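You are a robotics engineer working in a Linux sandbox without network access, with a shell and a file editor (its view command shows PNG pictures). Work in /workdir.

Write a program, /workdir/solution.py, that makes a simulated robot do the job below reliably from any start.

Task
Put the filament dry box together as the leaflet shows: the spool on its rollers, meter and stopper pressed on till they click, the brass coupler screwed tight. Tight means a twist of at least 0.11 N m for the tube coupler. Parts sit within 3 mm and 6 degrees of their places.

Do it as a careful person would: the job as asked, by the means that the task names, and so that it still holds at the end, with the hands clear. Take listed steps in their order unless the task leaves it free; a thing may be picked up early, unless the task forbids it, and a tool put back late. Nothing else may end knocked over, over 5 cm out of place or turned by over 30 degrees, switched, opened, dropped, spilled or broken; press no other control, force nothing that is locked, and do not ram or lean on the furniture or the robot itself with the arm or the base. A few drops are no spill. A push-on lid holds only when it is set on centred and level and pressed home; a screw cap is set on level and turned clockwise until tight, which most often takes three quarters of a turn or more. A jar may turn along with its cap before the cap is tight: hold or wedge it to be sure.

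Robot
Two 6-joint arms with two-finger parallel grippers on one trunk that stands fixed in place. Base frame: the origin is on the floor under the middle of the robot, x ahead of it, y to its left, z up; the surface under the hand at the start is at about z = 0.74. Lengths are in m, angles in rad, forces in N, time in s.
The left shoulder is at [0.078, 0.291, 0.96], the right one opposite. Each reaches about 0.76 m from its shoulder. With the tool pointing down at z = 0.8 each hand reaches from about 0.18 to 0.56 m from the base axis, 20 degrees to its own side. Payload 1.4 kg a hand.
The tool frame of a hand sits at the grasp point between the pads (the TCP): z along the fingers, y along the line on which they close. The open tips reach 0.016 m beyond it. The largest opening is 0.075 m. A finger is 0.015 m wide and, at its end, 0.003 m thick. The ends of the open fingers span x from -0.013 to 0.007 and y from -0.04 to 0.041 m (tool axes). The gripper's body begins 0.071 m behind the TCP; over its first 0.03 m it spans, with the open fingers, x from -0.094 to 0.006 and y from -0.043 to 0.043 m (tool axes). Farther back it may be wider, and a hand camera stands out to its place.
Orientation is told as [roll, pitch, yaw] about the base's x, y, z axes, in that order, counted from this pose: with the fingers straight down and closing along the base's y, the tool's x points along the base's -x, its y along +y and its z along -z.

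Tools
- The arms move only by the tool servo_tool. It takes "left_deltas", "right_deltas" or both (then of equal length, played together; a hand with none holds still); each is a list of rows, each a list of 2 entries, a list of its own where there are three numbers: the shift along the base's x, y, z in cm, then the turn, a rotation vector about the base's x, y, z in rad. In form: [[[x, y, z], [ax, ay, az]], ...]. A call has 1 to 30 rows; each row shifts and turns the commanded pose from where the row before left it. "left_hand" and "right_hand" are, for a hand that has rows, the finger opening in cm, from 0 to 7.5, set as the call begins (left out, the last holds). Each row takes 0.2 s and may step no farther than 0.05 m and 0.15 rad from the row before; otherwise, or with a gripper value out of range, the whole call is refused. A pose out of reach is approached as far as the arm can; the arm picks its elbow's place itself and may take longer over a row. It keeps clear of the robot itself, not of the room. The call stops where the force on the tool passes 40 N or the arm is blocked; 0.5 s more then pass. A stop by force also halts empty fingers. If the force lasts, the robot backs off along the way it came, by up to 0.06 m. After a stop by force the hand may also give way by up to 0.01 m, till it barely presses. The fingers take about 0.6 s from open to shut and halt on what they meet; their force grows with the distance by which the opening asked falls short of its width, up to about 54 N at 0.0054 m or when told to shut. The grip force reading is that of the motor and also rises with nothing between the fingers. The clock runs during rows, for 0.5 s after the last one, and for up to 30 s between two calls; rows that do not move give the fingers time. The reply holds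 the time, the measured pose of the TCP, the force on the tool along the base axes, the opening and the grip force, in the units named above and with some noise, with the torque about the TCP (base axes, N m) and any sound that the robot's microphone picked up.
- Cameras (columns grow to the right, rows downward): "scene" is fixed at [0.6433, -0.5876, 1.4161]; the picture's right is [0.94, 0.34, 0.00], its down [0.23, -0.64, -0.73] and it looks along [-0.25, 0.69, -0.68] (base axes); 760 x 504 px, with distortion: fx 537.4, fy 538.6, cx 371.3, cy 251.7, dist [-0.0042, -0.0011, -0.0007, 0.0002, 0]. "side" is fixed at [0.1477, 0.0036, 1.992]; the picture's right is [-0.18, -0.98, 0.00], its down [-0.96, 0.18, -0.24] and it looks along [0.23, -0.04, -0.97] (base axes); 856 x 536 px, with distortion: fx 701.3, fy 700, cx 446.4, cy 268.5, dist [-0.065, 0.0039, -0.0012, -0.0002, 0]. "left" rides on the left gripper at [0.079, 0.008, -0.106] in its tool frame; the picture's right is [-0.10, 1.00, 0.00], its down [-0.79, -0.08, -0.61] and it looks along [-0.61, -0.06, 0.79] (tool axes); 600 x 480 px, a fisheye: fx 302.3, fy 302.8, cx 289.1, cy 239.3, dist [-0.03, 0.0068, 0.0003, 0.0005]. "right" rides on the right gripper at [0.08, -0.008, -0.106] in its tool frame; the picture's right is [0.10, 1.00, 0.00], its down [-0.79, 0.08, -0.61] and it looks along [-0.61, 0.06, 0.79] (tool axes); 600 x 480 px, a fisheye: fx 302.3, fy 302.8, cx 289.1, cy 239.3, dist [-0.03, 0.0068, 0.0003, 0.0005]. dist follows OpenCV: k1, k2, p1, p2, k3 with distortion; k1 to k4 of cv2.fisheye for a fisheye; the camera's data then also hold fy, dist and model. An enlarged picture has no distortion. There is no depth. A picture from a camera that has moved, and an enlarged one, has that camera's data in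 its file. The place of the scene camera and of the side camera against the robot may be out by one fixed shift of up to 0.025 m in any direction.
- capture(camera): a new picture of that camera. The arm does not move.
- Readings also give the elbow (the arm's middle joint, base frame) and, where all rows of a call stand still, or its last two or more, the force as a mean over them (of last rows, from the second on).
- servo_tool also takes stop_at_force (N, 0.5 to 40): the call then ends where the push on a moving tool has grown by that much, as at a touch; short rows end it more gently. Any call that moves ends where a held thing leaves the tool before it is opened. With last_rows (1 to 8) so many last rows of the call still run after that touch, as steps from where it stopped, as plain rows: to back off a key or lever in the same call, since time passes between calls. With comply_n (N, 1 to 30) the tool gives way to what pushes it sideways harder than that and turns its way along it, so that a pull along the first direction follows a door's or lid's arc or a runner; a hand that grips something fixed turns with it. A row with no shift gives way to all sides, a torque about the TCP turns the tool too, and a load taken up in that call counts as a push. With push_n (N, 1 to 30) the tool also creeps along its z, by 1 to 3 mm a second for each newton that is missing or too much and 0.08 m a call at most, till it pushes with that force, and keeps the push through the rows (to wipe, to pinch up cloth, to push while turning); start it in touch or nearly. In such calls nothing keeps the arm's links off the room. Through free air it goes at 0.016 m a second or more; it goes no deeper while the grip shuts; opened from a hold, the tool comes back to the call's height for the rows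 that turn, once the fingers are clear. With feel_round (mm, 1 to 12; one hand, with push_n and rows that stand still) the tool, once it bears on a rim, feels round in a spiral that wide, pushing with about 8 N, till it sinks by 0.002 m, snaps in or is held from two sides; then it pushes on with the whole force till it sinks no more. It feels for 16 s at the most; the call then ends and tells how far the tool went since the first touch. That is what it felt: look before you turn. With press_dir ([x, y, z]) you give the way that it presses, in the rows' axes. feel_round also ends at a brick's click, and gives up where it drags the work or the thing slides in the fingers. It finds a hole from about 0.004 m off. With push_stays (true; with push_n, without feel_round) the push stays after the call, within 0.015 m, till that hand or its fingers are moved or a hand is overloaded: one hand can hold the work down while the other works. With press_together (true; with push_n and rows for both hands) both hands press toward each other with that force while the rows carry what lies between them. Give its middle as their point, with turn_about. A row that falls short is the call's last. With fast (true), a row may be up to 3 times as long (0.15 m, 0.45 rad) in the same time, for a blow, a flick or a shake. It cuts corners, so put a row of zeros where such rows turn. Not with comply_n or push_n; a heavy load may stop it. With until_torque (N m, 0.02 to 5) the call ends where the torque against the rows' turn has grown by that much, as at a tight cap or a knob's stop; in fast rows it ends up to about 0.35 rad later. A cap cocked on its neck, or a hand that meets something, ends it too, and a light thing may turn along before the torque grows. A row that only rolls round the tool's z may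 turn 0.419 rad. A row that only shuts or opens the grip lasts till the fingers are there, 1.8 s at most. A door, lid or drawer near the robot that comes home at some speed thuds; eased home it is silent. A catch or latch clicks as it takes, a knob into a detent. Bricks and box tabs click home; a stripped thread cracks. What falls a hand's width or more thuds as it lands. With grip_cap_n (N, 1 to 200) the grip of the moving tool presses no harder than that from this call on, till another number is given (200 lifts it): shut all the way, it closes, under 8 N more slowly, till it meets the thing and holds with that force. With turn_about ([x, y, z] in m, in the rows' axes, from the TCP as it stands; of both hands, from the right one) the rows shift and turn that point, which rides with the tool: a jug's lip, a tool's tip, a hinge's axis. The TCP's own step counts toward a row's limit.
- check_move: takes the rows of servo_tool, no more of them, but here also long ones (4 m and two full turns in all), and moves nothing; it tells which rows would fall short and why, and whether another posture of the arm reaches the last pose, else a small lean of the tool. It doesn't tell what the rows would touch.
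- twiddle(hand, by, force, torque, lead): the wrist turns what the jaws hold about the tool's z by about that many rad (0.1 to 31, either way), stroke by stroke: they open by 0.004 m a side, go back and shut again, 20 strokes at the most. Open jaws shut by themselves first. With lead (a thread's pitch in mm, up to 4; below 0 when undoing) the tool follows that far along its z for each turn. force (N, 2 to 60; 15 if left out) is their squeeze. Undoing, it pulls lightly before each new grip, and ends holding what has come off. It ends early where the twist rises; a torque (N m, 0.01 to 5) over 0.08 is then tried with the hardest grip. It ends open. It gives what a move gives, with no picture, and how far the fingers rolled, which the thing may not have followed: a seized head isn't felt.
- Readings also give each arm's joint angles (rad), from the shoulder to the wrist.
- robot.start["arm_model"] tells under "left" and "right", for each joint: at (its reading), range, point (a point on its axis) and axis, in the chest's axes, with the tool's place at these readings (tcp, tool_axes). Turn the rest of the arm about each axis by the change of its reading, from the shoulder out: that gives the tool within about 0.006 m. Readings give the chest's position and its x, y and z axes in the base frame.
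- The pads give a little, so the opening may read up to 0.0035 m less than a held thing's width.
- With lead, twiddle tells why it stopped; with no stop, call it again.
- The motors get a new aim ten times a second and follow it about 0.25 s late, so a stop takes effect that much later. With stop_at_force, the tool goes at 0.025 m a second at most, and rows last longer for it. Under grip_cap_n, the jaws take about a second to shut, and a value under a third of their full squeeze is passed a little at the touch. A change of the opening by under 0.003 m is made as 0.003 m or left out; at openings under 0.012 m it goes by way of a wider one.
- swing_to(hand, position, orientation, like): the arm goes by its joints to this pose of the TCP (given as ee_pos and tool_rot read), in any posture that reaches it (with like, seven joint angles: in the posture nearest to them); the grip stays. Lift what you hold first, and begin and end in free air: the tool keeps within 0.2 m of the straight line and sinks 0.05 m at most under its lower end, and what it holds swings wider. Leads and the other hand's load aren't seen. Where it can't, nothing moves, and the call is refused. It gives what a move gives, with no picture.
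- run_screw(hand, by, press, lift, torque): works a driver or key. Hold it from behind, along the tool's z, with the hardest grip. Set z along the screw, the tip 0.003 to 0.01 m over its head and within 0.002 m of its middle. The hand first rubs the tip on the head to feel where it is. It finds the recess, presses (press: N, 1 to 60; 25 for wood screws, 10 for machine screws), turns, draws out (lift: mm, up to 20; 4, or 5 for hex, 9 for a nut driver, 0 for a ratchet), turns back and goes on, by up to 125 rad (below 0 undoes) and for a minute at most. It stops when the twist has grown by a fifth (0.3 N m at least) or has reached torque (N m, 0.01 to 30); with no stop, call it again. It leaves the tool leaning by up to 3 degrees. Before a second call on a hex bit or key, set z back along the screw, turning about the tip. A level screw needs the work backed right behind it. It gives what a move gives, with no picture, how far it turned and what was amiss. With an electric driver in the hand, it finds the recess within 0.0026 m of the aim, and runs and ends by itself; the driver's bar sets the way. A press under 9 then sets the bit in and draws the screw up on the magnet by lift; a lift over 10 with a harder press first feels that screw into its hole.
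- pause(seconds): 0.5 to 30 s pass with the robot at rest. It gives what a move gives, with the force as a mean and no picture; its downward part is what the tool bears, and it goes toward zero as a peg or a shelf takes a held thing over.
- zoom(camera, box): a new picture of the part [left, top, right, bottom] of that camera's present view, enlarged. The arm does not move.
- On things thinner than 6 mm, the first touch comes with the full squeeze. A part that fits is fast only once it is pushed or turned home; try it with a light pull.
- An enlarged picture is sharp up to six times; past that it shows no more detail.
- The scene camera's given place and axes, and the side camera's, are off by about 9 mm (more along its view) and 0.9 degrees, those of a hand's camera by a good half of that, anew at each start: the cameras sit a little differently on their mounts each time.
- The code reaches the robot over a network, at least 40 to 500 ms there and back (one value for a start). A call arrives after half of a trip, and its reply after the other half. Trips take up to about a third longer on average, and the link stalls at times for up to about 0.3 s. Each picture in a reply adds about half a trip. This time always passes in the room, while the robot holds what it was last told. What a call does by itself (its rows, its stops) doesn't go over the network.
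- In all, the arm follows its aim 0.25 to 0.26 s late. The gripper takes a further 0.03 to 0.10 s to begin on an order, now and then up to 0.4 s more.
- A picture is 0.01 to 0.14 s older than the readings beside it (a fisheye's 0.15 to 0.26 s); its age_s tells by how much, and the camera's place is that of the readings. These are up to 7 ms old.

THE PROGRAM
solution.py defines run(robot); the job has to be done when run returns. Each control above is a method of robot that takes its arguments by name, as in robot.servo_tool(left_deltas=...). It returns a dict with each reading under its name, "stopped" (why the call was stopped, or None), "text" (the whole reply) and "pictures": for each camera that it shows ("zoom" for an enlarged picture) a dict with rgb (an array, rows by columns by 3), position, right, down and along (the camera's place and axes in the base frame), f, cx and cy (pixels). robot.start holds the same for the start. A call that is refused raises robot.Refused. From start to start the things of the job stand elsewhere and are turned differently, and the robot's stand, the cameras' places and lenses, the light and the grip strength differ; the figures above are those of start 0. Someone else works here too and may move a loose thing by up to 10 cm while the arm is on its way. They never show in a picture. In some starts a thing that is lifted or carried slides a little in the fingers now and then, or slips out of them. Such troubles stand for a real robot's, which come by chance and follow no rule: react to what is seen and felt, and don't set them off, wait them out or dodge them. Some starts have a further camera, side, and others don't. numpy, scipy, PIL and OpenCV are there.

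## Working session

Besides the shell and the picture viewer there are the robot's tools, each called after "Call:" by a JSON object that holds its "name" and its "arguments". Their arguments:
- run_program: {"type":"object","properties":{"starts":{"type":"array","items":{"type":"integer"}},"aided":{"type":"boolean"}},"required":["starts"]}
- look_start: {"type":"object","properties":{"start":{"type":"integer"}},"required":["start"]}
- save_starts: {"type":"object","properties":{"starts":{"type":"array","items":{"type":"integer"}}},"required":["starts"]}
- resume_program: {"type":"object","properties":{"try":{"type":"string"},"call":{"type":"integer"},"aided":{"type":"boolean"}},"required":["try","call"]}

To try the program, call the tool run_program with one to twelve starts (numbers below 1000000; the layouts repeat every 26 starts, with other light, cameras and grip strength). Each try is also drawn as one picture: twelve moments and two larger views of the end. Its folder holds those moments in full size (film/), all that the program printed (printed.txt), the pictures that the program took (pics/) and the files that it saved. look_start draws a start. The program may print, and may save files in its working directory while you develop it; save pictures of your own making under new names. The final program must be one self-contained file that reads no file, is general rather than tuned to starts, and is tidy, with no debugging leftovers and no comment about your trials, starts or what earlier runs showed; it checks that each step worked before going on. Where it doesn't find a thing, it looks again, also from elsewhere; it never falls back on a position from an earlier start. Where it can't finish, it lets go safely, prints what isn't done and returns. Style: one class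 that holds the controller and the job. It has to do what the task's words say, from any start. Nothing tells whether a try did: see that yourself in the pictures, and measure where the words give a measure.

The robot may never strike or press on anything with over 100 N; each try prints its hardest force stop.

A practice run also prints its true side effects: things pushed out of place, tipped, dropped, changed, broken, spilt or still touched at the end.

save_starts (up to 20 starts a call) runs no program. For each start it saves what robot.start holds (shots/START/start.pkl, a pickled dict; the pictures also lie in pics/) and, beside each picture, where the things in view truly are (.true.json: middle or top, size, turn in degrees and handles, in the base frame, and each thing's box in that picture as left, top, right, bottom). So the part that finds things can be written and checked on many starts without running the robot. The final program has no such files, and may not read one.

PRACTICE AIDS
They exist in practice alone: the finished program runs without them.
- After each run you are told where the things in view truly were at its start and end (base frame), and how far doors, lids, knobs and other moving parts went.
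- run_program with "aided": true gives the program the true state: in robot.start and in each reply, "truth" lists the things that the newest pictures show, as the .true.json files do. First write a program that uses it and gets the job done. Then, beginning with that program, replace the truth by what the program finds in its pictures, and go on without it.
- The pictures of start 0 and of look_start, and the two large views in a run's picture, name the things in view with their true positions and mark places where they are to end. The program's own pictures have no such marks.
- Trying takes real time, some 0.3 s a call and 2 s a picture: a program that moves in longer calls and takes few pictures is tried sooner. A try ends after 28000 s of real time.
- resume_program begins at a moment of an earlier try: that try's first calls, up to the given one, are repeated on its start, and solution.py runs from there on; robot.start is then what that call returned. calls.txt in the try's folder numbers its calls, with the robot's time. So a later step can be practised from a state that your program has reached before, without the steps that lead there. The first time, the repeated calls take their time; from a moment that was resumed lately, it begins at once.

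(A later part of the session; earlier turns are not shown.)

View /workdir/tmp/m.png

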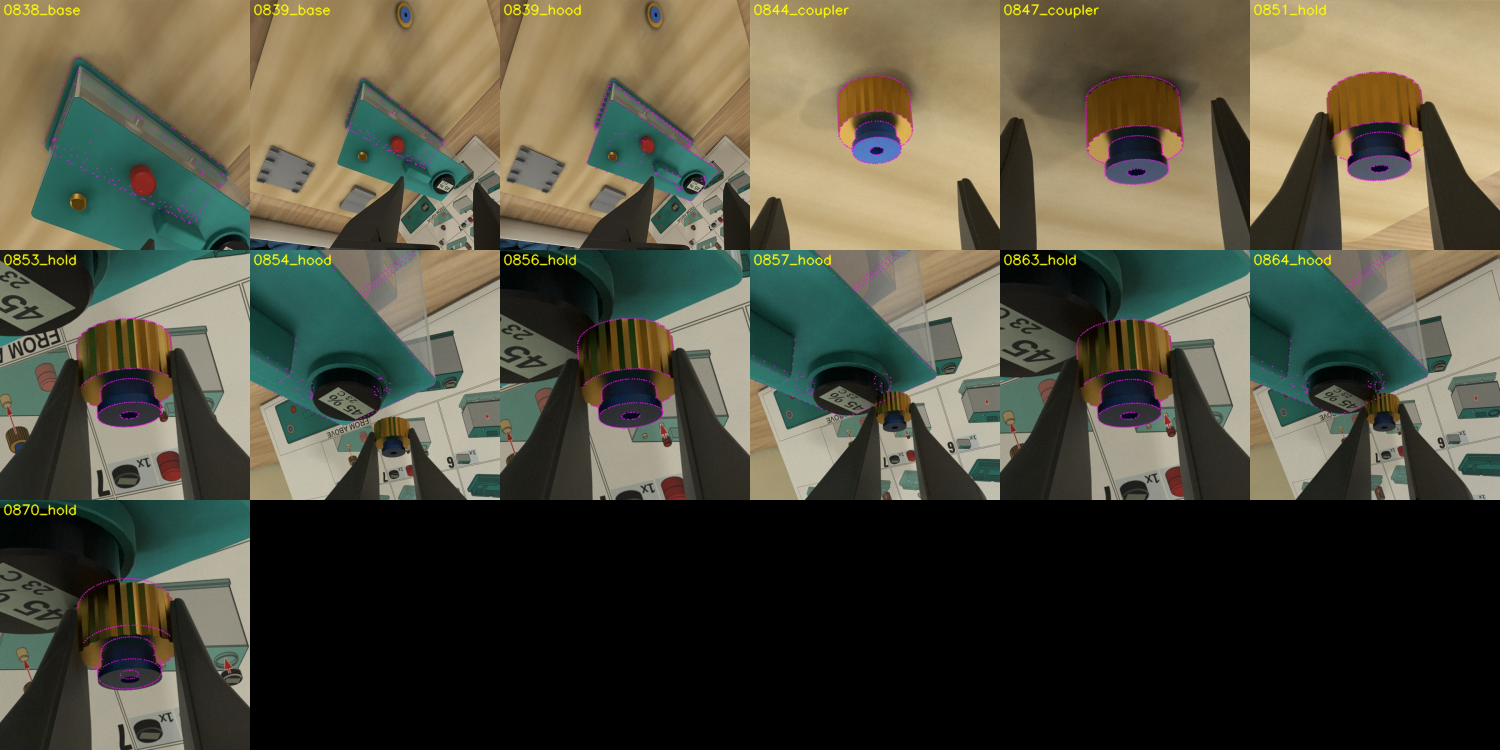

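```bash
cd /workdir && wc -l src/*.py && cat src/g_control.py
```

```text
   139 src/a_geometry.py
   239 src/b_fit.py
    82 src/c_models.py
   207 src/d_arms.py
   157 src/e_kinds.py
   154 src/f_search.py
   327 src/g_control.py
   178 src/h_survey.py
   305 src/i_hands.py
   200 src/j_job.py
  1988 total


# ---------------------------------------------------------------- the robot and its job

OPEN = 0.075
STRIDE = np.array([0.07, 0.07, 0.08, 0.1, 0.1, 0.13])      # joint travel in one row
PADDING = 0.015                                            # clearance kept on the way
STANDOFF = 0.045                                           # from here the fingers come straight in on a part
LIFT = 0.03                                                # a part is raised this far before it is carried off
SPARE = 0.02                                               # the fingers open this much wider than a part
STROKE = 22                                                # steps of ten degrees in a full stroke of the wrist
ATTEMPTS = 10                                              # for each part
DETOUR = 2.0                                               # cost of putting a part down on its way
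LIKELY = 0.55                                              # least score of a thing that is searched for
SURE, CLEAR = 0.22, 0.45                                   # shares of edges found: the least that counts, a good one
GLIMPSE = 0.1                                              # a view with less of a thing's edges can't tell that it is gone
HOVER = 0.003                                              # a part is last lined up this far over the rim of its seat


class Trouble(Exception):
    """A step that can't be done as things stand."""


class Bump(Trouble):
    """A touch where none was expected."""


class NoWay(Trouble):
    """A place that an arm can't get to."""


def new_thing(name, frame):
    """carrier: the thing in whose seat it sits; fast: whether it is snapped or screwed home; turned: how far, so far."""
    return Record(name=name, kind=KINDS[name.split()[0]], pose=frame, carrier=None, fast=False, turned=0.0)


def is_home(thing):
    return thing.carrier is not None and (thing.fast or thing.kind.name not in FASTENED)


def cheapest(plans):
    return min(plans, key=lambda plan: plan.cost, default=Record(cost=np.inf))


def rides_on(thing, carrier):
    return thing.carrier is not None and (thing.carrier is carrier or rides_on(thing.carrier, carrier))


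class DryBoxJob:
    def __init__(self, robot):
        self.robot = robot
        self.random = np.random.default_rng(0)
        self.heard = ""
        self.arms = [self.new_arm(name, side) for name, side in (("left", 1), ("right", -1))]
        self.things, self.lost, self.board = {}, [], None
        self.unseen = UNSEEN
        self.sightings, self.views = [], []
        self.read(robot.start)

    # ------------------------------------------------------------ moving

    def new_arm(self, name, side):
        start = self.robot.start
        points, picture = start["arm_model"][name]["point"], start["pictures"][name]
        foot = shift(np.add(start["chest position"], [*points[0][:2], points[1][2]]))
        tool = self.reported_tool(start, name)
        mount = inverse(tool) @ lens_pose(picture)
        return Record(name=name, side=side, foot=foot, errors=np.zeros(len(ERROR_SPREAD)), held=None,
                      command=solve_joints(inverse(foot) @ tool), play=FRICTION_LAG.copy(), droop=np.zeros(6),
                      sense=np.zeros(6), load=0.0, engaged=False,
                      lens={key: picture[key] for key in ("f", "fy", "cx", "cy", "dist", "model")},
                      size=np.array(picture["rgb"].shape[1::-1]), reported_mount=mount, mount=mount, tones=[])

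    @staticmethod
    def reported_tool(reply, name):
        rotation = Rotation.from_euler("xyz", reply[name + "_tool_rot"]).as_matrix() @ np.diag([-1, 1, -1])
        return pose(rotation, reply[name + "_ee_pos"])

    @staticmethod
    def note_tool(arm, tool):
        arm.reading = solve_joints(inverse(arm.foot) @ tool)
        arm.joints = arm.reading - BACKLASH * np.tanh((arm.command - arm.reading) / 0.003)
        if arm.held is not None:
            arm.held.pose = true_tool(arm) @ arm.grasp

    def read(self, reply):
        self.reply = reply
        self.heard += reply.get("text", "")
        for arm in self.arms:
            self.note_tool(arm, self.reported_tool(reply, arm.name))
            arm.opening = reply[arm.name + "_opening"]
            arm.force = np.array(reply.get(arm.name + "_mean force", reply[arm.name + "_ft_force"]))
            arm.torque = np.array(reply[arm.name + "_wrist_torque"])

    def send(self, arm, commands, **options):
        """Play joint commands as rows of the servo; returns whether a stop that the options ask for ended them."""
        rows, last = [], link_frames(arm.command)[-1]
        for command, tool in zip(commands, link_frames(np.array(commands))[-1]):
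            step, last = between(last, tool), tool
            parts = int(max(length(step[:3]) / 0.048, length(step[3:]) / 0.145)) + 1
            rows += [(command, [list(step[:3] * 100 / parts), list(step[3:] / parts)])] * parts
        for k in range(0, len(rows), 30):
            try:
                reply = self.robot.servo_tool(**{arm.name + "_deltas": [row for _, row in rows[k:k + 30]]}, **options)
            except self.robot.Refused as refusal:
                raise NoWay(f"a move of the {arm.name} arm was refused ({refusal})") from refusal
            arm.command = rows[k:k + 30][-1][0]
            self.read(reply)
            stopped = reply["stopped"] or ("out of reach" if "out of reach" in reply["text"] else "")
            if "pose is now the measured one" in stopped:
                arm.command, arm.sense = arm.reading, np.zeros(6)
            elif stopped:
                self.regain(arm)
            if arm.held is not None and arm.opening < arm.width - 4 * MM:
                thing, arm.held, arm.load = arm.held, None, 0.0
                raise self.missing(thing, "slipped out of the fingers")
            if "torque" in stopped and "until_torque" in options:
                return True
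            if stopped:
                arm.engaged = True
                raise Bump(f"the {arm.name} arm was stopped ({stopped})")
        return False

    def missing(self, thing, how="is not where it was"):
        """Note that a thing has to be looked for; returns the trouble to raise."""
        self.lost.append(thing)
        return Trouble(f"the {thing.name} {how}")

    def regain(self, arm):
        """After a stop the servo's aim is unknown: set it anew to where the arm stands."""
        arm.command, arm.sense = arm.reading, np.zeros(6)
        try:
            self.read(self.robot.swing_to(hand=arm.name, position=self.reply[arm.name + "_ee_pos"],
                                          orientation=self.reply[arm.name + "_tool_rot"],
                                          like=self.reply[arm.name + "_joint angles"]))
        except self.robot.Refused:
            pass

    @staticmethod
    def give(arm, joints, point, force):
        """How far the joints' aim has to lead them for the tool to exert a force at a point of its frame."""
        return tool_slopes(arm, joints, carry(true_tool(arm, joints), point))[:3].T @ force / STIFFNESS

    def slack(self, arm, joints):
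        """The lead of the joints' aim at which they bear the load and their friction is idle."""
        if arm.held is None:
            return arm.droop
        return arm.droop + self.give(arm, joints, carry(arm.grasp, arm.held.kind.shape.centre), Z * arm.load)

    def drive(self, arm, path, fine=False, free=True, **options):
        """Take the links along a path of joint angles, leading each joint by its friction lag.

        On a fine move a joint that keeps its direction keeps its lag. In free air the lag that is left at the end
        refines what is known of the friction and the load.
        """
        path = np.array(path)
        moving = np.abs(path - arm.joints).max(0) > (1e-4 if fine else 0.002)
        commands, before, lag, earlier = [arm.command], arm.joints, arm.command - arm.joints, arm.sense
        for joints in path:
            arm.sense = np.where(moving & (np.abs(joints - before) > 1e-5), np.sign(joints - before), arm.sense)
            lead = np.where(fine & (arm.sense == earlier), lag, self.slack(arm, joints) + arm.sense * arm.play)
            commands.append(np.where(moving, joints + lead, commands[-1]))
            before = joints
        stopped = self.send(arm, commands[1:] + commands[-1:] * 2, **options)
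        astray = between(true_tool(arm), true_tool(arm, before))
        if free and (length(astray[:3]) > 0.016 or length(astray[3:]) > 0.09):
            self.relax(arm)
            arm.engaged = True
            raise Bump(f"the {arm.name} hand met something")
        if free and not fine:
            short = np.clip(before - arm.joints, -0.02, 0.02) * moving
            arm.droop = arm.droop + 0.5 * short
            arm.play = arm.play + 0.1 * short * arm.sense
        return stopped

    def glide(self, arm, goal, pace=0.012, **options):
        """Take the tool to a pose along a straight line, by so many metres a row."""
        start = true_tool(arm)
        step = between(start, goal)
        count = int(max(length(step[:3]), length(step[3:]) * 0.2) / pace) + 1
        path = joints_for(arm, np.array([nudged(start, step * k / count) for k in range(count + 1)]))
        if joint_room(path[1:]).min() < 0.005:
            raise NoWay(f"the {arm.name} arm doesn't reach there")
        self.drive(arm, path[1:] - path[0] + arm.joints, **options)

    def settle(self, arm, goal, point=PAD, within=(0.7 * MM, 2 * MM, 0.03), tries=6, fall=Z):
        """Bring a point of the tool to its place at a goal, within a level, a vertical and an angular tolerance.

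        The level error is what would be left at the goal's height, going there along fall. Every joint that moves
        adds scatter, the more if it turns back, so only those move that are worth it. Returns whether any did.
        """
        weigh = np.eye(6)
        weigh[:2, 2] = -fall[:2] / fall[2]
        weigh /= np.repeat(within, [2, 1, 3])[:, None]
        for done in range(tries):
            tool = true_tool(arm)
            error = weigh @ np.r_[carry(goal, point) - carry(tool, point), between(tool, goal)[3:]]
            slopes = weigh @ tool_slopes(arm, arm.joints, carry(tool, point))
            options = []
            for chosen in itertools.product((0, 1), repeat=6):
                used = slopes * chosen
                step = np.linalg.solve(used.T @ used + np.eye(6) * 400, used.T @ error)
                scatter = np.where(step * arm.sense > 0, 0.0012, 0.0028) * length(used.T)
                options.append((length(np.r_[error - used @ step, scatter]), step))
            step = min(options, key=lambda option: option[0])[1]
            if length(error) < 1 or not step.any():
                return done > 0
            self.drive(arm, [arm.joints + step], fine=True)
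        return True

    def relax(self, arm):
        """Take the strain out of an arm that touches something."""
        arm.sense = np.zeros(6)
        self.send(arm, [arm.joints + self.slack(arm, arm.joints)] * 2)

    def grip(self, arm, opening, **options):
        self.send(arm, [arm.command], **{arm.name + "_hand": min(opening, OPEN) * 100}, **options)

    def obstacles(self, *excepted):
        solids = FURNITURE + self.unseen + (placed(self.board.kind.solids, self.board.pose) if self.board else [])
        sought = self.lost[:1] if self.unseen else []
        for thing in self.things.values():
            if all(thing is not other for other in [*excepted, *sought, *(arm.held for arm in self.arms)]):
                solids = solids + placed(thing.kind.solids, thing.pose)
        return solids

    def balls_of(self, arm, opening=None):
        """The hand and what it holds, as balls in the tool frame."""
        balls = hand_balls(arm.opening if opening is None else opening)
        if arm.held is None:
            return balls
        load = arm.held.kind.balls
        return np.r_[balls, np.c_[carry(arm.grasp, load[:, :3]), load[:, 3]]]

    def route(self, arm, goal, balls):
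        """Joint waypoints of a short clear way to a goal."""
        if joint_room(goal) < 0:
            raise NoWay(f"the {arm.name} arm doesn't reach there")
        solids, start = self.obstacles(), arm.joints
        ends = arm_clearance(arm, np.array([start, goal]), balls, solids)

        def clear(origins, targets):
            path = origins[:, None] + (targets - origins)[:, None] * np.linspace(0, 1, 15)[1:, None]
            gone = [np.abs(path - end).max(-1) for end in (start, goal)]
            needed = np.minimum(PADDING, np.minimum(ends[0] + 0.06 * gone[0], ends[1] + 0.06 * gone[1]) - MM)
            return (arm_clearance(arm, path.reshape(-1, 6), balls, solids).reshape(needed.shape) >= needed).all(1)

        def passable(way):
            marks = np.concatenate([way[:1]] + [strides(a, b, 0.5) for a, b in zip(way, way[1:])])
            return clear(marks[:-1], marks[1:]).all()

        if passable([start, goal]):
            return [goal]
        raised = [self.raised_from(arm, end, balls, solids, clear) for end in (start, goal)]
        ways = [[start, a, goal] for a in np.concatenate(raised)] + [[start, a, b, goal] for a in raised[0] for b in raised[1]]
        ways.sort(key=lambda way: (np.abs(np.diff(way, axis=0)) / STRIDE).max(1).sum() + len(way))
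        for way in ways[:40] + ways[40::len(ways) // 120 + 1]:
            if passable(way):
                return way[1:]
        raise NoWay(f"no clear way for the {arm.name} arm")

    def raised_from(self, arm, end, balls, solids, clear):
        """Postures above a posture that can be reached from it in one clear move."""
        tool = true_tool(arm, end)
        heights = self.random.uniform(0.01, max(0.05, 1.12 - tool[2, 3]), 300)
        steps = self.random.normal(size=(300, 6)) * heights[:, None] * [0.35, 0.35, 0, 1, 1, 1] + heights[:, None] * np.r_[Z, 0, 0, 0]
        joints = joints_for(arm, np.array([nudged(tool, step) for step in steps]))
        joints = joints[joint_room(joints) > 0.06][:80]
        joints = joints[arm_clearance(arm, joints, balls, solids) > PADDING][:30]
        return joints[clear(np.tile(end, (len(joints), 1)), joints)] if len(joints) else joints

    def travel(self, arm, goal, opening=None):
        """Go to a posture by a clear way, easing in and out of each leg."""
        way = [arm.joints] + self.route(arm, goal, self.balls_of(arm, max(arm.opening, opening or 0)))
        path = []
        for start, end in zip(way, way[1:]):
            count = int(1.3 * (np.abs(end - start) / STRIDE).max()) + 2
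            shares = np.arange(1, count + 1) / count
            path += list(start + (end - start) * (shares - 0.6 * np.sin(2 * np.pi * shares) / (2 * np.pi))[:, None])
        self.drive(arm, path, **({} if opening is None else {arm.name + "_hand": opening * 100}))

    def park(self, arm):
        tool = standing([0.25, 0.5 * arm.side, 0.985], arm.side * 45 * DEG) @ spin(Y * np.pi)
        goal = joints_for(arm, tool)
        if np.abs(goal - arm.joints).max() > 0.15:
            self.travel(arm, goal)

    def choose(self, arm):
        """Make room for one arm to work."""
        self.park(self.arms[arm is self.arms[0]])

    # ------------------------------------------------------------ looking

    def picture(self, arm, box=None):
        """A view from a hand's camera, whole or enlarged."""
        reply = self.robot.capture(camera=arm.name) if box is None else self.robot.zoom(camera=arm.name, box=box)
        picture = reply["pictures"][arm.name if box is None else "zoom"]
        self.note_tool(arm, lens_pose(picture) @ inverse(arm.reported_mount))
        tone = wood_tone(picture["rgb"]) if box is None or not arm.tones else None
        if tone is not None and self.board is None:
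            arm.tones.append(tone)
        lens = arm.lens if box is None else {key: picture[key] for key in ("f", "cx", "cy")}
        return self.posed(Record(rgb=picture["rgb"], lens=lens, arm=arm, joints=arm.joints, opening=arm.opening))

    @staticmethod
    def posed(view):
        """The view with its camera's pose and colour balance as they are known by now."""
        tool = true_tool(view.arm, view.joints)
        view.pose, view.cache = tool @ view.arm.mount, {}
        view.blockers = [(fingers_shape(round(view.opening, 3)), tool), (PALM, tool)]
        view.tone = np.median(view.arm.tones or [np.full(3, 5.1)], 0).astype(np.float32)
        return view

    def look_at(self, arm, point, radius):
        """An enlarged view of the ball around a point."""
        local = carry(inverse(true_tool(arm) @ arm.mount), point)
        half = np.clip(arm.lens["f"] * np.arcsin(min(1, radius / length(local))), 50, 200)
        middle = np.clip(project(arm.lens, local), half, arm.size - half)
        return self.picture(arm, [int(value) for value in np.r_[middle - half, middle + half]])

    def sight_fingers(self, arm, views):
        """Find how the camera really sits on the hand from pictures of the open fingers."""
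        for view in views:
            view.pose, view.blockers = arm.reported_mount, [(PALM, np.eye(4))]
        found = fit(fingers_shape(OPEN), np.eye(4), views, [0.006] * 6, (14, 10, 6, 4, 2, 1, 0.7))
        arm.mount = inverse(found.pose) @ arm.reported_mount
        return found.support
```

```bash
cd /workdir && cat src/h_survey.py
```

```text
    def others(self, thing):
        """The shapes and poses of all things but one."""
        return [(other.kind.shape, other.pose) for other in self.things.values() if other is not thing]

    def shift_to(self, thing, frame):
        """Note a new pose of a thing, and so of the parts that sit on it."""
        for rider in self.things.values():
            if rider.carrier is thing:
                self.shift_to(rider, frame @ inverse(thing.pose) @ rider.pose)
        thing.pose = frame

    def close_up(self, arm, thing, margin=0.012):
        model = thing.kind.shape
        return self.look_at(arm, carry(thing.pose, model.centre), 0.42 * length(model.high - model.low) + margin)

    def best_fit(self, thing, view, start, likely, possible):
        """Fit a thing's shape to a view; where it fits poorly, poses round about are tried as well.

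        likely and possible are the errors of the pose to start from, each as six columns of small motions.
        """
        attempt = functools.partial(fit, thing.kind.shape, views=[view], count=int(400 + 5000 * thing.kind.size), others=self.others(thing))
        found = attempt(start, spread=likely @ likely.T, reaches=(6, 4, 2, 1, 0.7, 0.5))
        for bearing in np.arange(8) * 135 * DEG:
            if found.support < CLEAR and found.seen > GLIMPSE:
                step = possible @ np.r_[1.6 * np.cos(bearing), 1.6 * np.sin(bearing), self.random.normal(size=4) * [0.4, 1, 1, 1]]
                other = attempt(nudged(start, step), spread=possible @ possible.T, reaches=(9, 6, 4, 2, 1, 0.7))
                if other.support > 1.25 * found.support + 0.03 and other.seen > GLIMPSE:
                    found = other
        return found

    def refit(self, thing, view, spread=(0.003, 0.04), least=SURE):
        """Refine a thing's pose from one view; returns False if the view shows that it is not there."""
        wide = (0.005, min(0.1, 0.006 / thing.kind.size))
        found = self.best_fit(thing, view, thing.pose, np.diag(np.repeat(spread, 3)), np.diag(np.repeat(wide, 3)))
        if found.support >= least:
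            self.shift_to(thing, found.pose)
        return found.support >= least or found.seen <= GLIMPSE

    def track(self, carrier, view):
        """Refit a thing that should have stayed in its place and may be largely hidden."""
        return self.refit(carrier, view, (0.002, 0.01), 0.7 * SURE)

    # ------------------------------------------------------------ finding things

    def viewpoints(self, arm, points, distances, count=2500):
        """Random free postures in which the hand's camera looks down at one of the points, with the camera's poses."""
        draw = self.random.uniform
        targets = points[self.random.integers(len(points), size=count)]
        bearing = np.arctan2(targets[:, 1] - arm.foot[1, 3], targets[:, 0] - arm.foot[0, 3])
        tools = (spins(Z, bearing) @ spins(Y, draw(-0.8, 0.3, count)) @ spins(X, draw(-0.4, 0.4, count))
                 @ spins(Z, draw(-1.9, 1.9, count)) @ spin(Y * np.pi))
        rays = sight_lines(arm.lens, draw((0.3, 0.15), (0.7, 0.4), (count, 2)) * arm.size) * draw(*distances, (count, 1))
        tools[:, :3, 3] = targets - (tools[:, :3, :3] @ carry(arm.mount, rays)[..., None])[..., 0]
        joints = joints_for(arm, tools)
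        good = (joint_room(joints) > 0.07) & (tools[:, 2, 3] > 0.83)
        good[good] = arm_clearance(arm, joints[good], self.balls_of(arm, OPEN), self.obstacles()) > PADDING
        return joints[good], tools[good] @ arm.mount

    def sight_quality(self, arm, cameras, points):
        """For each camera pose, how well it shows each point: 0 if hidden, 1 from straight above at 0.3 m."""
        pixels = np.clip(project(arm.lens, carry_each(np.linalg.inv(cameras), points)), 0, arm.size - 1).astype(int)
        solids = [solid for solid in self.obstacles() if all(solid is not space for space in self.unseen)]
        offsets = cameras[:, None, :3, 3] - points
        steep = unit(offsets)[..., 2]
        return (arm.sight[pixels[..., 1], pixels[..., 0]] * in_sight(cameras[:, None, :3, 3], points, solids)
                * (steep > 0.6) * steep * 0.3 / length(offsets))

    def vantage(self, arm, spots, wanted, distances, bonus=None):
        """Go where the hand's camera best shows the wanted spots; returns how much each is wanted after that."""
        joints, cameras = self.viewpoints(arm, spots[wanted > 0.3 * np.median(wanted)], distances)
        quality = self.sight_quality(arm, cameras, spots)
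        gain = quality @ wanted
        gain = gain / max(gain.max(initial=0), 1e-9) - 0.1 * np.abs(joints - arm.joints).max(1)
        for best in np.argsort(-gain - (bonus(joints, cameras) if bonus else 0))[:5]:
            with contextlib.suppress(NoWay):
                self.travel(arm, joints[best], OPEN)
                return wanted * (1 - 0.6 * np.minimum(quality[best], 1))
        raise NoWay(f"no place for the {arm.name} hand to look from")

    def survey(self):
        """Look over the table with both hands, learn the arms' errors from the base, and find every thing."""
        spots, wanted = spots_in(np.array([[0.19, -0.55], [0.7, 0.41]]), 0.05), 1.0
        for arm in self.arms[::-1]:
            self.choose(arm)
            arm.sight = cv2.erode(open_sight(self.picture(arm)), np.ones((25, 25)), borderValue=0)
            own_side, own_fingers = np.where(spots[:, 1] * arm.side > -0.17, 1, 0.05), []
            for step in range(12):
                known = [s.joints for s in self.sightings if s.arm is arm]
                if len(known) >= 6 and step >= 7:
                    break
                bonus = functools.partial(self.new_look_at_base, arm, known) if len(known) < 6 else None
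                wanted = self.vantage(arm, spots, wanted * own_side, (0.33, 0.47), bonus) / own_side
                if step < 2:
                    own_fingers.append(self.picture(arm, [190, 160, 390, 360]))
                    self.sight_fingers(arm, own_fingers)
                self.views.append(self.picture(arm))
                self.sight_base(self.views[-1])
            self.park(arm)
            self.views = [self.posed(view) for view in self.views]
            self.identify("hood")
        if "base" not in self.things:
            raise Trouble("the base was not found")
        for name in ("leaflet", "spool", "basket", "meter", "stopper", "coupler", "roller 1", "roller 2", "cartridge 1", "cartridge 2", "board"):
            self.identify(name)
        self.board, self.unseen = self.things.pop("board"), []

    def new_look_at_base(self, arm, known, joints, cameras):
        """What it is worth to see the base from postures unlike the known ones."""
        base = self.things.get("base")
        outline = carry(base.pose if base else standing([0.46, -0.04, BOARD]), block((-0.1, 0.1), (-0.05, 0.05), (0.031,)))
        novelty = np.min([length((joints - q) * [2, 1, 1, 1, 2, 0.6]) for q in known] + [np.full(len(joints), 1.5)], 0)
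        return self.sight_quality(arm, cameras, outline).all(1) * (0.3 + 0.5 * novelty)

    def identify(self, name):
        """Take the best candidate in the survey's views for a thing."""
        kind = KINDS[name.split()[0]]
        self.things.pop(name, None)
        found = candidates(kind, self.views, WORK_AREA, [TABLE + 0.003 * (kind.size < LARGE)], self.things.values())
        if found:
            self.things[name] = new_thing(name, found[0].pose)
            self.orient(self.things[name], self.views)

    def orient(self, thing, views):
        """Tell which way round the meter lies: its display is blank in the lower left corner."""
        if thing.kind.name == "meter":
            corner, lighter = block(np.linspace(-11, -4, 8), np.linspace(-6, -2.5, 4), (8,)) * MM, 0
            for view in best_views(views, carry(thing.pose, thing.kind.core), self.others(thing), 3):
                pixels = project(view.lens, carry(inverse(view.pose) @ thing.pose, [corner, corner * [-1, -1, 1]]))
                blank, written = cv2.remap(blurred(view, 0.7), pixels.astype(np.float32), None, cv2.INTER_LINEAR).mean((1, 2))
                lighter += blank - written
            thing.pose = thing.pose @ spin(Z * np.pi * (lighter < 0))

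    def find(self, thing):
        """Look for a thing that isn't where it was: round that place first, then all over the table."""
        kind, place, views = thing.kind, thing.pose[:3, 3], []
        rest = [other for other in self.things.values() if other is not thing and not rides_on(other, thing)]
        for radius, count in ((0.14, 4), (0.24, 4), (1, 10)):
            area = np.clip([place[:2] - radius, place[:2] + radius], *WORK_AREA)
            spots = spots_in(area, min(radius / 4, 0.05))
            wanted = 1 / (0.5 + length(spots - place) / radius)
            self.unseen = [upright_box(*area.T / MM, (700, (BOARD + min(kind.size, 0.175)) / MM))]
            tops = [carry(other.pose, other.kind.shape.corners)[:, 2].max() for other in rest
                    if other.kind.name != "leaflet" and length(other.pose[:2, 3] - place[:2]) < radius + other.kind.size / 2]
            for arm in sorted(self.arms, key=lambda arm: -arm.side * place[1])[:1 if radius < 0.2 else 2]:
                self.choose(arm)
                for _ in range(count if radius < 0.2 else count // 2):
                    wanted = self.vantage(arm, spots, wanted, (0.22, 0.33) if radius < 0.2 else (0.3, 0.45))
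                    views.append(self.picture(arm))
            for top in (0, max(tops, default=0)):
                levels = np.arange(TABLE + 0.003, max(top + 0.005, BOARD), 2.5 * kind.voxel)
                found = candidates(kind, views, area, levels, rest)
                if found and found[0].score > (LIKELY if radius < 1 else 0.7 * LIKELY):
                    self.shift_to(thing, found[0].pose)
                    self.orient(thing, views)
                    self.unseen, thing.carrier = [], None
                    return
        raise Trouble(f"the {thing.name} was not found")

    def sight_base(self, view):
        """Use a view of the base, where it shows well, to refine the calibration."""
        base, arm = self.things.get("base"), view.arm
        guesses = [base.pose] if base else []
        if not any(s.arm is arm for s in self.sightings):
            guesses += [g.pose for g in distinct(search(KINDS["base"], [view], WORK_AREA, [BOARD]), 0.04, 0.3)[:3]]
        fits = [fit(SHAPES["base"], guess, [view], [0.03] * 3 + [0.1] * 3, (25, 15, 8, 4, 2, 1, 1)) for guess in guesses]
        found = max(fits, key=lambda f: f.support, default=None)
        if found is None or found.support < 0.42 or found.seen < 0.2:
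            return found
        if base is None:
            base = self.things["base"] = new_thing("base", found.pose)
        if found.pose[:3, 0] @ base.pose[:3, 0] < 0:
            found.pose = found.pose @ spin(Z * np.pi)
        self.sightings.append(Record(arm=arm, joints=view.joints, from_tool=arm.mount @ inverse(view.pose) @ found.pose))
        errors, base.pose = calibrate(self.arms, self.sightings, base.pose)
        for each, values in zip(self.arms, errors):
            each.errors = values
        return found
```

```bash
cd /workdir && cat src/i_hands.py
```

```text
    # ------------------------------------------------------------ choosing a grasp

    def effort(self, arm, tools, openings, solids, rise, margin=0.06):
        """Cost of each tool pose for coming in along the fingers and for lifting from there; inf where it can't be."""
        stops = [tools, tools @ shift(-Z * 0.02), tools @ shift(-Z * STANDOFF), shift(Z * rise / 2) @ tools, shift(Z * rise) @ tools]
        joints = joints_for(arm, np.array(stops))
        rooms, gap = joint_room(joints), np.full(len(tools), -1.0)
        for opening in np.unique(openings):
            chosen = (rooms.min(0) > margin) & (openings == opening) & (tools[:, 2, 2] < 0.1)
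            if chosen.any():
                gaps = arm_clearance(arm, joints[:, chosen].reshape(-1, 6), hand_balls(opening), solids)
                gap[chosen] = gaps.reshape(len(stops), -1).min(0)
        cost = np.full(len(tools), np.inf)
        good = gap > (margin - 0.06) / 15
        blind = ~in_sight((stops[2][good] @ arm.mount)[:, :3, 3], tools[good, :3, 3] + Z * 0.015, solids)
        cost[good] = (np.arccos(np.clip(-tools[good, 2, 2], -1, 1)) ** 2 + 2 * tools[good, 2, 1] ** 2 + 0.8 * blind
                      + 4 * np.maximum(0.25 - rooms[0, good], 0) + 120 * np.maximum(0.006 - gap[good], 0)
                      + np.maximum(1.2 - joints[0, good, 2], 0))
        return cost

    def best_turns(self, arm, thing, frames, grips, stage, solids, margin=0.06):
        """For each grip, the least cost of having a part so in one of some frames, and the pose that has it.

        stage is "take", "seat" or "fasten". A screw costs less to fasten where the hand can turn it on for long.
        """
        poses = np.concatenate([frame @ thing.kind.turns for frame in frames])
        tools = poses[None] @ grips.tools[:, None]
        openings = np.minimum(grips.widths + SPARE / (2 if stage == "seat" else 1), OPEN)
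        rise = {"seat": thing.kind.looks[0], "fasten": 0.005}.get(stage, max(LIFT, self.depth_in_seat(thing, frames[0])))
        costs = self.effort(arm, tools.reshape(-1, 4, 4), np.repeat(openings, len(poses)), solids, rise, margin)
        costs = costs.reshape(tools.shape[:2])
        if stage == "fasten" and thing.kind.name not in PRESSED:
            steps = np.cumprod([np.isfinite(np.roll(costs, k, 1)) for k in range(1, STROKE + 1)], 0).sum(0)
            costs = np.where(steps > 1, costs + STROKE / np.maximum(steps, 1), np.inf)
        return costs.min(1), poses[costs.argmin(1)]

    def depth_in_seat(self, thing, frame):
        """How far a part in some pose has to go up to be clear of its seat."""
        offsets = [(frame - seat)[:3, 3] for seat in self.free_seats(thing)[1]]
        return max([0] + [thing.kind.looks[0] - offset[2] for offset in offsets if length(offset[:2]) < 0.04 and offset[2] > -0.03])

    def access(self, thing, frames, stage):
        """For each arm and each grip of a part, the cost of having it so in one of some frames, and the best pose."""
        both = [self.best_turns(arm, thing, frames, thing.kind.grips, stage, self.obstacles(thing)) for arm in self.arms]
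        return Record(costs=np.array([costs for costs, _ in both]) + thing.kind.grips.costs / 2, poses=[poses for _, poses in both])

    def grounded(self, thing):
        """A thing's pose, raised if it seems to reach into what it lies on."""
        corners = carry(thing.pose, thing.kind.shape.corners)
        return shift(Z * np.clip(np.max(np.where(self.on_board(corners), BOARD, TABLE) - corners[:, 2]), 0, 0.008)) @ thing.pose

    def on_board(self, points, border=0.002):
        return (np.abs(carry(inverse(self.board.pose), points)[..., :2]) < self.board.kind.solids[0].half[:2] - border).all(-1)

    def joined(self, thing, taking, setting, carrier):
        """The cheapest way to take a part and to set it down with one grip."""
        costs = taking.costs + setting.costs
        arm, k = np.unravel_index(costs.argmin(), costs.shape)
        return Record(thing=thing, arm=self.arms[arm], cost=costs[arm, k], width=thing.kind.grips.widths[k], carrier=carrier,
                      grip=inverse(self.grounded(thing)) @ taking.poses[arm][k] @ thing.kind.grips.tools[k],
                      seat=inverse(carrier.pose) @ setting.poses[arm][k])

    def places_aside(self, thing, *avoided):
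        """Poses in which a part can stand on a bare place of the board, well away from the base and from some things."""
        spots = carry(self.board.pose, block(np.arange(-0.27, 0.28, 0.015), np.arange(-0.135, 0.14, 0.015), (0.006,)))
        solids = self.obstacles(thing)[len(FURNITURE) + len(self.unseen) + 1:]
        apart = np.min([length(spots - other.pose[:3, 3]) for other in (self.things["base"], *avoided)], 0)
        places = []
        for rest in thing.kind.stands:
            rest = shift(-Z * carry(rest, thing.kind.shape.corners)[:, 2].min()) @ rest
            centres, radii = carry(rest, thing.kind.balls[:, :3]), thing.kind.balls[:, 3]
            outline, low = spots[:, None] + centres * [1, 1, 0] + Z * 0.008, centres[:, 2] - radii < 0.01
            room = np.min([(distance_to(solid, outline) - radii).min(1) for solid in solids], 0)
            usable = (room > 0.015) & self.on_board(outline[:, low], radii[low, None] + 0.004).all(1)
            for side in (-0.15, 0, 0.15):
                merit = np.minimum(room, 0.06) + 0.5 * np.minimum(apart, 0.17) - 0.3 * length(spots[:, :2] - [0.36, side])
                place = shift(spots[np.where(usable, merit, -9).argmax()]) @ rest
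                if usable.any() and not any(np.allclose(place, other, atol=0.04) for other in places):
                    places.append(place)
        return places

    def own_move(self, thing):
        """The cheapest way to start a part toward its seat: straight there, or to a place where it can be grasped anew."""
        carrier, seats = self.free_seats(thing)
        taking, seating = self.access(thing, [self.grounded(thing)], "take"), self.access(thing, seats, "seat")
        plans = [self.joined(thing, taking, seating, carrier)]
        if plans[0].cost > 1.5 * DETOUR and np.isfinite(taking.costs.min() + seating.costs.min()):
            stages = [self.access(thing, [place], "take") for place in self.places_aside(thing)]
            onward = [(stage.costs + seating.costs).min() + DETOUR for stage in stages]
            for stage, cost in zip(stages, onward):
                plans.append(self.joined(thing, taking, stage, self.board))
                plans[-1].cost += min(cost, *((stage.costs + other.costs).min() + DETOUR + rest for other, rest in zip(stages, onward)))
        return cheapest(plans)

    @contextlib.contextmanager
    def supposing(self, poses):
        """Plan as if some things had other poses, given by their names."""
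        real = {name: self.things[name].pose for name in poses}
        for name in poses:
            self.things[name].pose = poses[name]
        try:
            yield
        finally:
            for name in poses:
                self.things[name].pose = real[name]

    def cost_if(self, thing, poses):
        with self.supposing(poses):
            return self.own_move(thing).cost

    def making_way(self, other, thing, poses):
        """The move of a loose part to the place where it best lets a part be fitted, with some poses supposed by then."""
        taking = self.access(other, [self.grounded(other)], "take")
        places = self.places_aside(other, thing, other) if np.isfinite(taking.costs.min()) else []
        plans = sorted((self.joined(other, taking, self.access(other, [place], "take"), self.board) for place in places),
                       key=lambda plan: plan.cost)[:8]
        for plan in plans:
            if np.isfinite(plan.cost):
                plan.cost += self.cost_if(thing, {**poses, other.name: self.board.pose @ plan.seat})
        return cheapest(plans)

    def clearing(self, thing):
        """A move that takes one of one or two loose parts out of the way of another."""
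        ends = [frame[:2, 3] for frame in (thing.pose, *self.free_seats(thing)[1])]
        near = [other for other in self.things.values() if other is not thing and other.kind.name in SEATS and other.carrier is None
                and length(ends - other.pose[:2, 3]).min() < 0.15 + other.kind.size / 2]
        for count in (1, 2):
            plans = []
            for group in itertools.combinations(near, count):
                gone = {other.name: shift(-Z) @ other.pose for other in group}
                if np.isfinite(self.cost_if(thing, gone)):
                    plans += [self.making_way(other, thing, gone) for other in group]
            if np.isfinite(cheapest(plans).cost):
                break
        return cheapest(plans)

    def fetching(self):
        """A move that takes a small part out from behind the base, if the finished box would be badly in its way."""
        finished = {name: self.free_seats(self.things[name])[1][0] for name in PARTS if name not in FASTENED}
        for thing in (self.things[name] for name in FASTENED):
            later = min(self.cost_if(thing, {**finished, "hood": seat}) for seat in self.free_seats(self.things["hood"])[1])
            if later > DETOUR:
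                plan = self.making_way(thing, thing, finished)
                if plan.cost + DETOUR / 2 < later:
                    return plan
        return cheapest([])

    def plan(self, thing):
        """The next move that brings a part nearer to being home."""
        if thing.carrier:
            gripping = self.access(thing, [thing.pose], "fasten")
            ways = [lambda: self.joined(thing, gripping, gripping, thing.carrier)]
        else:
            ways = [self.fetching] * (thing.name not in FASTENED) + [lambda: self.own_move(thing), lambda: self.clearing(thing)]
        for way in ways:
            plan = way()
            if np.isfinite(plan.cost):
                return plan
        raise self.missing(thing, "can't be grasped as it seems to lie")

    # ------------------------------------------------------------ taking and setting down

    def grasp(self, plan):
        """Shut the fingers on a part as planned."""
        arm, thing = plan.arm, plan.thing
        self.choose(arm)
        self.travel(arm, joints_for(arm, self.grounded(thing) @ plan.grip @ shift(-Z * STANDOFF)), min(plan.width + SPARE, OPEN))
        if not self.refit(thing, self.close_up(arm, thing, 0.02), (0.004, 0.08)):
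            raise self.missing(thing)
        arm.engaged = True
        self.glide(arm, thing.pose @ plan.grip @ shift(-Z * 0.022))
        self.settle(arm, thing.pose @ plan.grip @ shift(-Z * 0.022), within=(2 * MM, 4 * MM, 0.04), tries=3)
        self.glide(arm, thing.pose @ plan.grip, 0.006, fine=True)
        self.refit(thing, self.close_up(arm, thing), (0.0015, 0.03))
        self.settle(arm, thing.pose @ plan.grip, within=(1.8 * MM, 1.5 * MM, 0.05), tries=3)
        self.clasp(arm, thing, plan.width, plan.grip)

    def lift(self, arm):
        depth = self.depth_in_seat(arm.held, arm.held.pose)
        if depth > 0.005:
            self.glide(arm, shift(Z * depth) @ true_tool(arm), 0.006)
        else:
            self.back_off(arm, Z * LIFT)
        arm.engaged = False
        self.check_hold(arm)

    def clasp(self, arm, thing, width, grip):
        """Shut the fingers on a part: the pads centre it and turn it square to their faces."""
        self.grip(arm, 0, grip_cap_n=thing.kind.squeeze)
        if abs(arm.opening - width + MM) > 4 * MM:
            raise self.missing(thing, "was missed by the fingers")
        seen, planned = inverse(true_tool(arm)) @ thing.pose, inverse(grip)
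        square = pose(swing(seen[:3, :3] @ planned[1, :3], Y)) @ shift(-PAD) @ seen
        arm.held, arm.width, arm.load = thing, arm.opening, thing.kind.weight
        arm.grasp = shift(PAD + Y * (planned[1, 3] - square[1, 3])) @ square

    def check_hold(self, arm):
        """See how the part sits in the fingers now: it can slide between the pads and swivel on them."""
        thing = arm.held
        view = self.close_up(arm, thing)
        tool = true_tool(arm, view.joints)
        lever = np.eye(6)
        lever[:3, 3:] = np.cross(np.eye(3), arm.grasp[:3, 3] - PAD).T
        motions = (np.kron(np.eye(2), tool[:3, :3]) @ lever)[:, [0, 2, 1, 3, 4, 5]]
        found = self.best_fit(thing, view, tool @ arm.grasp, motions * [0.002, 0.002, 0.0005, 0.02, 0.1, 0.03],
                              motions * [0.003, 0.003, 0.0005, 0.02, 0.2, 0.03])
        if found.support >= SURE:
            arm.grasp, thing.pose = inverse(tool) @ found.pose, found.pose

    def pose_for(self, arm, frames, stage):
        """Of some frames and their like, the one that the held part can best be brought to."""
        held = Record(tools=inverse(arm.grasp)[None], widths=np.array([arm.width]))
        costs, poses = self.best_turns(arm, arm.held, frames, held, stage, self.obstacles(), 0.012)
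        if not np.isfinite(costs[0]):
            raise NoWay(f"the {arm.held.name} can't be set down from this grasp")
        return poses[0]

    @staticmethod
    def over(arm, frame, height):
        """The tool's pose that holds its part at a height over a frame."""
        return shift(Z * height) @ frame @ inverse(arm.grasp)

    def compare(self, arm, carrier, seat):
        """Look at the held part and at its seat."""
        self.check_hold(arm)
        view = self.look_at(arm, (carrier.pose @ seat)[:3, 3], 0.05 + arm.held.kind.size / 3)
        if not self.track(carrier, view) and not arm.engaged:
            raise self.missing(carrier)

    @staticmethod
    def foot_of(arm):
        """The middle of the held part's lowest level, in the tool frame."""
        thing = arm.held
        middle = carry(thing.pose, thing.kind.shape.centre)
        return carry(inverse(true_tool(arm)), np.r_[middle[:2], carry(thing.pose, thing.kind.shape.corners)[:, 2].min()])

    def height_over(self, arm, frame):
        return arm.held.pose[2, 3] - frame[2, 3]

    def dip(self, arm, carrier, seat):
        """Line the held part up just over its seat's rim till the pictures show it so, and take it just under the rim.

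        That last move is made by the shoulder alone, which keeps it on course.
        """
        rim = arm.held.kind.rim
        for tolerance in np.array([0.7, 0.9, 0.9, 1.1, 1.3, 1.5]) * MM:
            self.compare(arm, carrier, seat)
            foot = self.foot_of(arm)
            fall = tool_slopes(arm, arm.joints, carry(true_tool(arm), foot))[:3, 1]
            hover = shift(fall / fall[2] * HOVER) @ self.over(arm, carrier.pose @ seat, rim)
            if not self.settle(arm, hover, foot, (tolerance, 2.5 * MM, 0.04), 5, fall):
                break
        step = (rim - 0.003 - self.height_over(arm, carrier.pose @ seat)) / fall[2]
        self.drive(arm, arm.joints + np.outer([0.5, 1], np.eye(6)[1] * step), fine=True, free=False)

    def lower(self, arm, frame, beyond=0.004):
        """Let the held part down toward a frame in short steps, till it is there or bears on something."""
        withheld = 0
        while withheld < np.clip(self.height_over(arm, frame), 0.003, 0.006):
            before = self.height_over(arm, frame)
            step = min(0.006, before + beyond)
            if step < 0.003:
                break
            self.glide(arm, self.over(arm, frame, before - step), 0.0031, fine=True, free=False)
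            withheld = max(0, withheld + 0.8 * step - before + self.height_over(arm, frame))

    def bear_down(self, arm, point):
        """Press straight down at a point of the tool, harder and harder, till something snaps in."""
        self.grip(arm, 0, grip_cap_n=HARD)
        start, lead = true_tool(arm), self.slack(arm, arm.joints)
        for force in PRESSING:
            if "snap" not in self.heard:
                sunk = (carry(true_tool(arm), point) - carry(start, point)) * Z
                joints = joints_for(arm, shift(sunk) @ start)
                lead = lead + 0.7 * (joints - arm.joints)
                goal = joints + lead + self.give(arm, joints, point, -Z * force)
                self.send(arm, [*strides(arm.command, goal, 0.012), goal, goal])
        self.relax(arm)
        return "snap" in self.heard

    def release(self, arm, spare=SPARE / 2):
        """Let go without a jolt, and draw the hand back."""
        arm.load = 0.0
        self.relax(arm)
        arm.held, arm.engaged = None, False
        self.grip(arm, arm.opening + spare)
        self.back_off(arm, -true_tool(arm)[:3, 2] * STANDOFF)

    def back_off(self, arm, step):
        """Shift the tool by as much of a step as the arm can."""
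        for share in (1, 0.75, 0.5, 0.25):
            with contextlib.suppress(NoWay):
                return self.glide(arm, shift(step * share) @ true_tool(arm), 0.006)

    def put_aside(self, arm, places):
        """Stand the held part on one of some places."""
        thing, place = arm.held, self.pose_for(arm, places, "take")
        self.travel(arm, joints_for(arm, self.over(arm, place, LIFT)))
        self.check_hold(arm)
        self.glide(arm, self.over(arm, place, 0.008), 0.006)
        self.lower(arm, place, 0.01)
        self.release(arm, SPARE)
        if not self.refit(thing, self.close_up(arm, thing, 0.03), (0.004, 0.08)):
            raise self.missing(thing, "did not stay where it was put")
```

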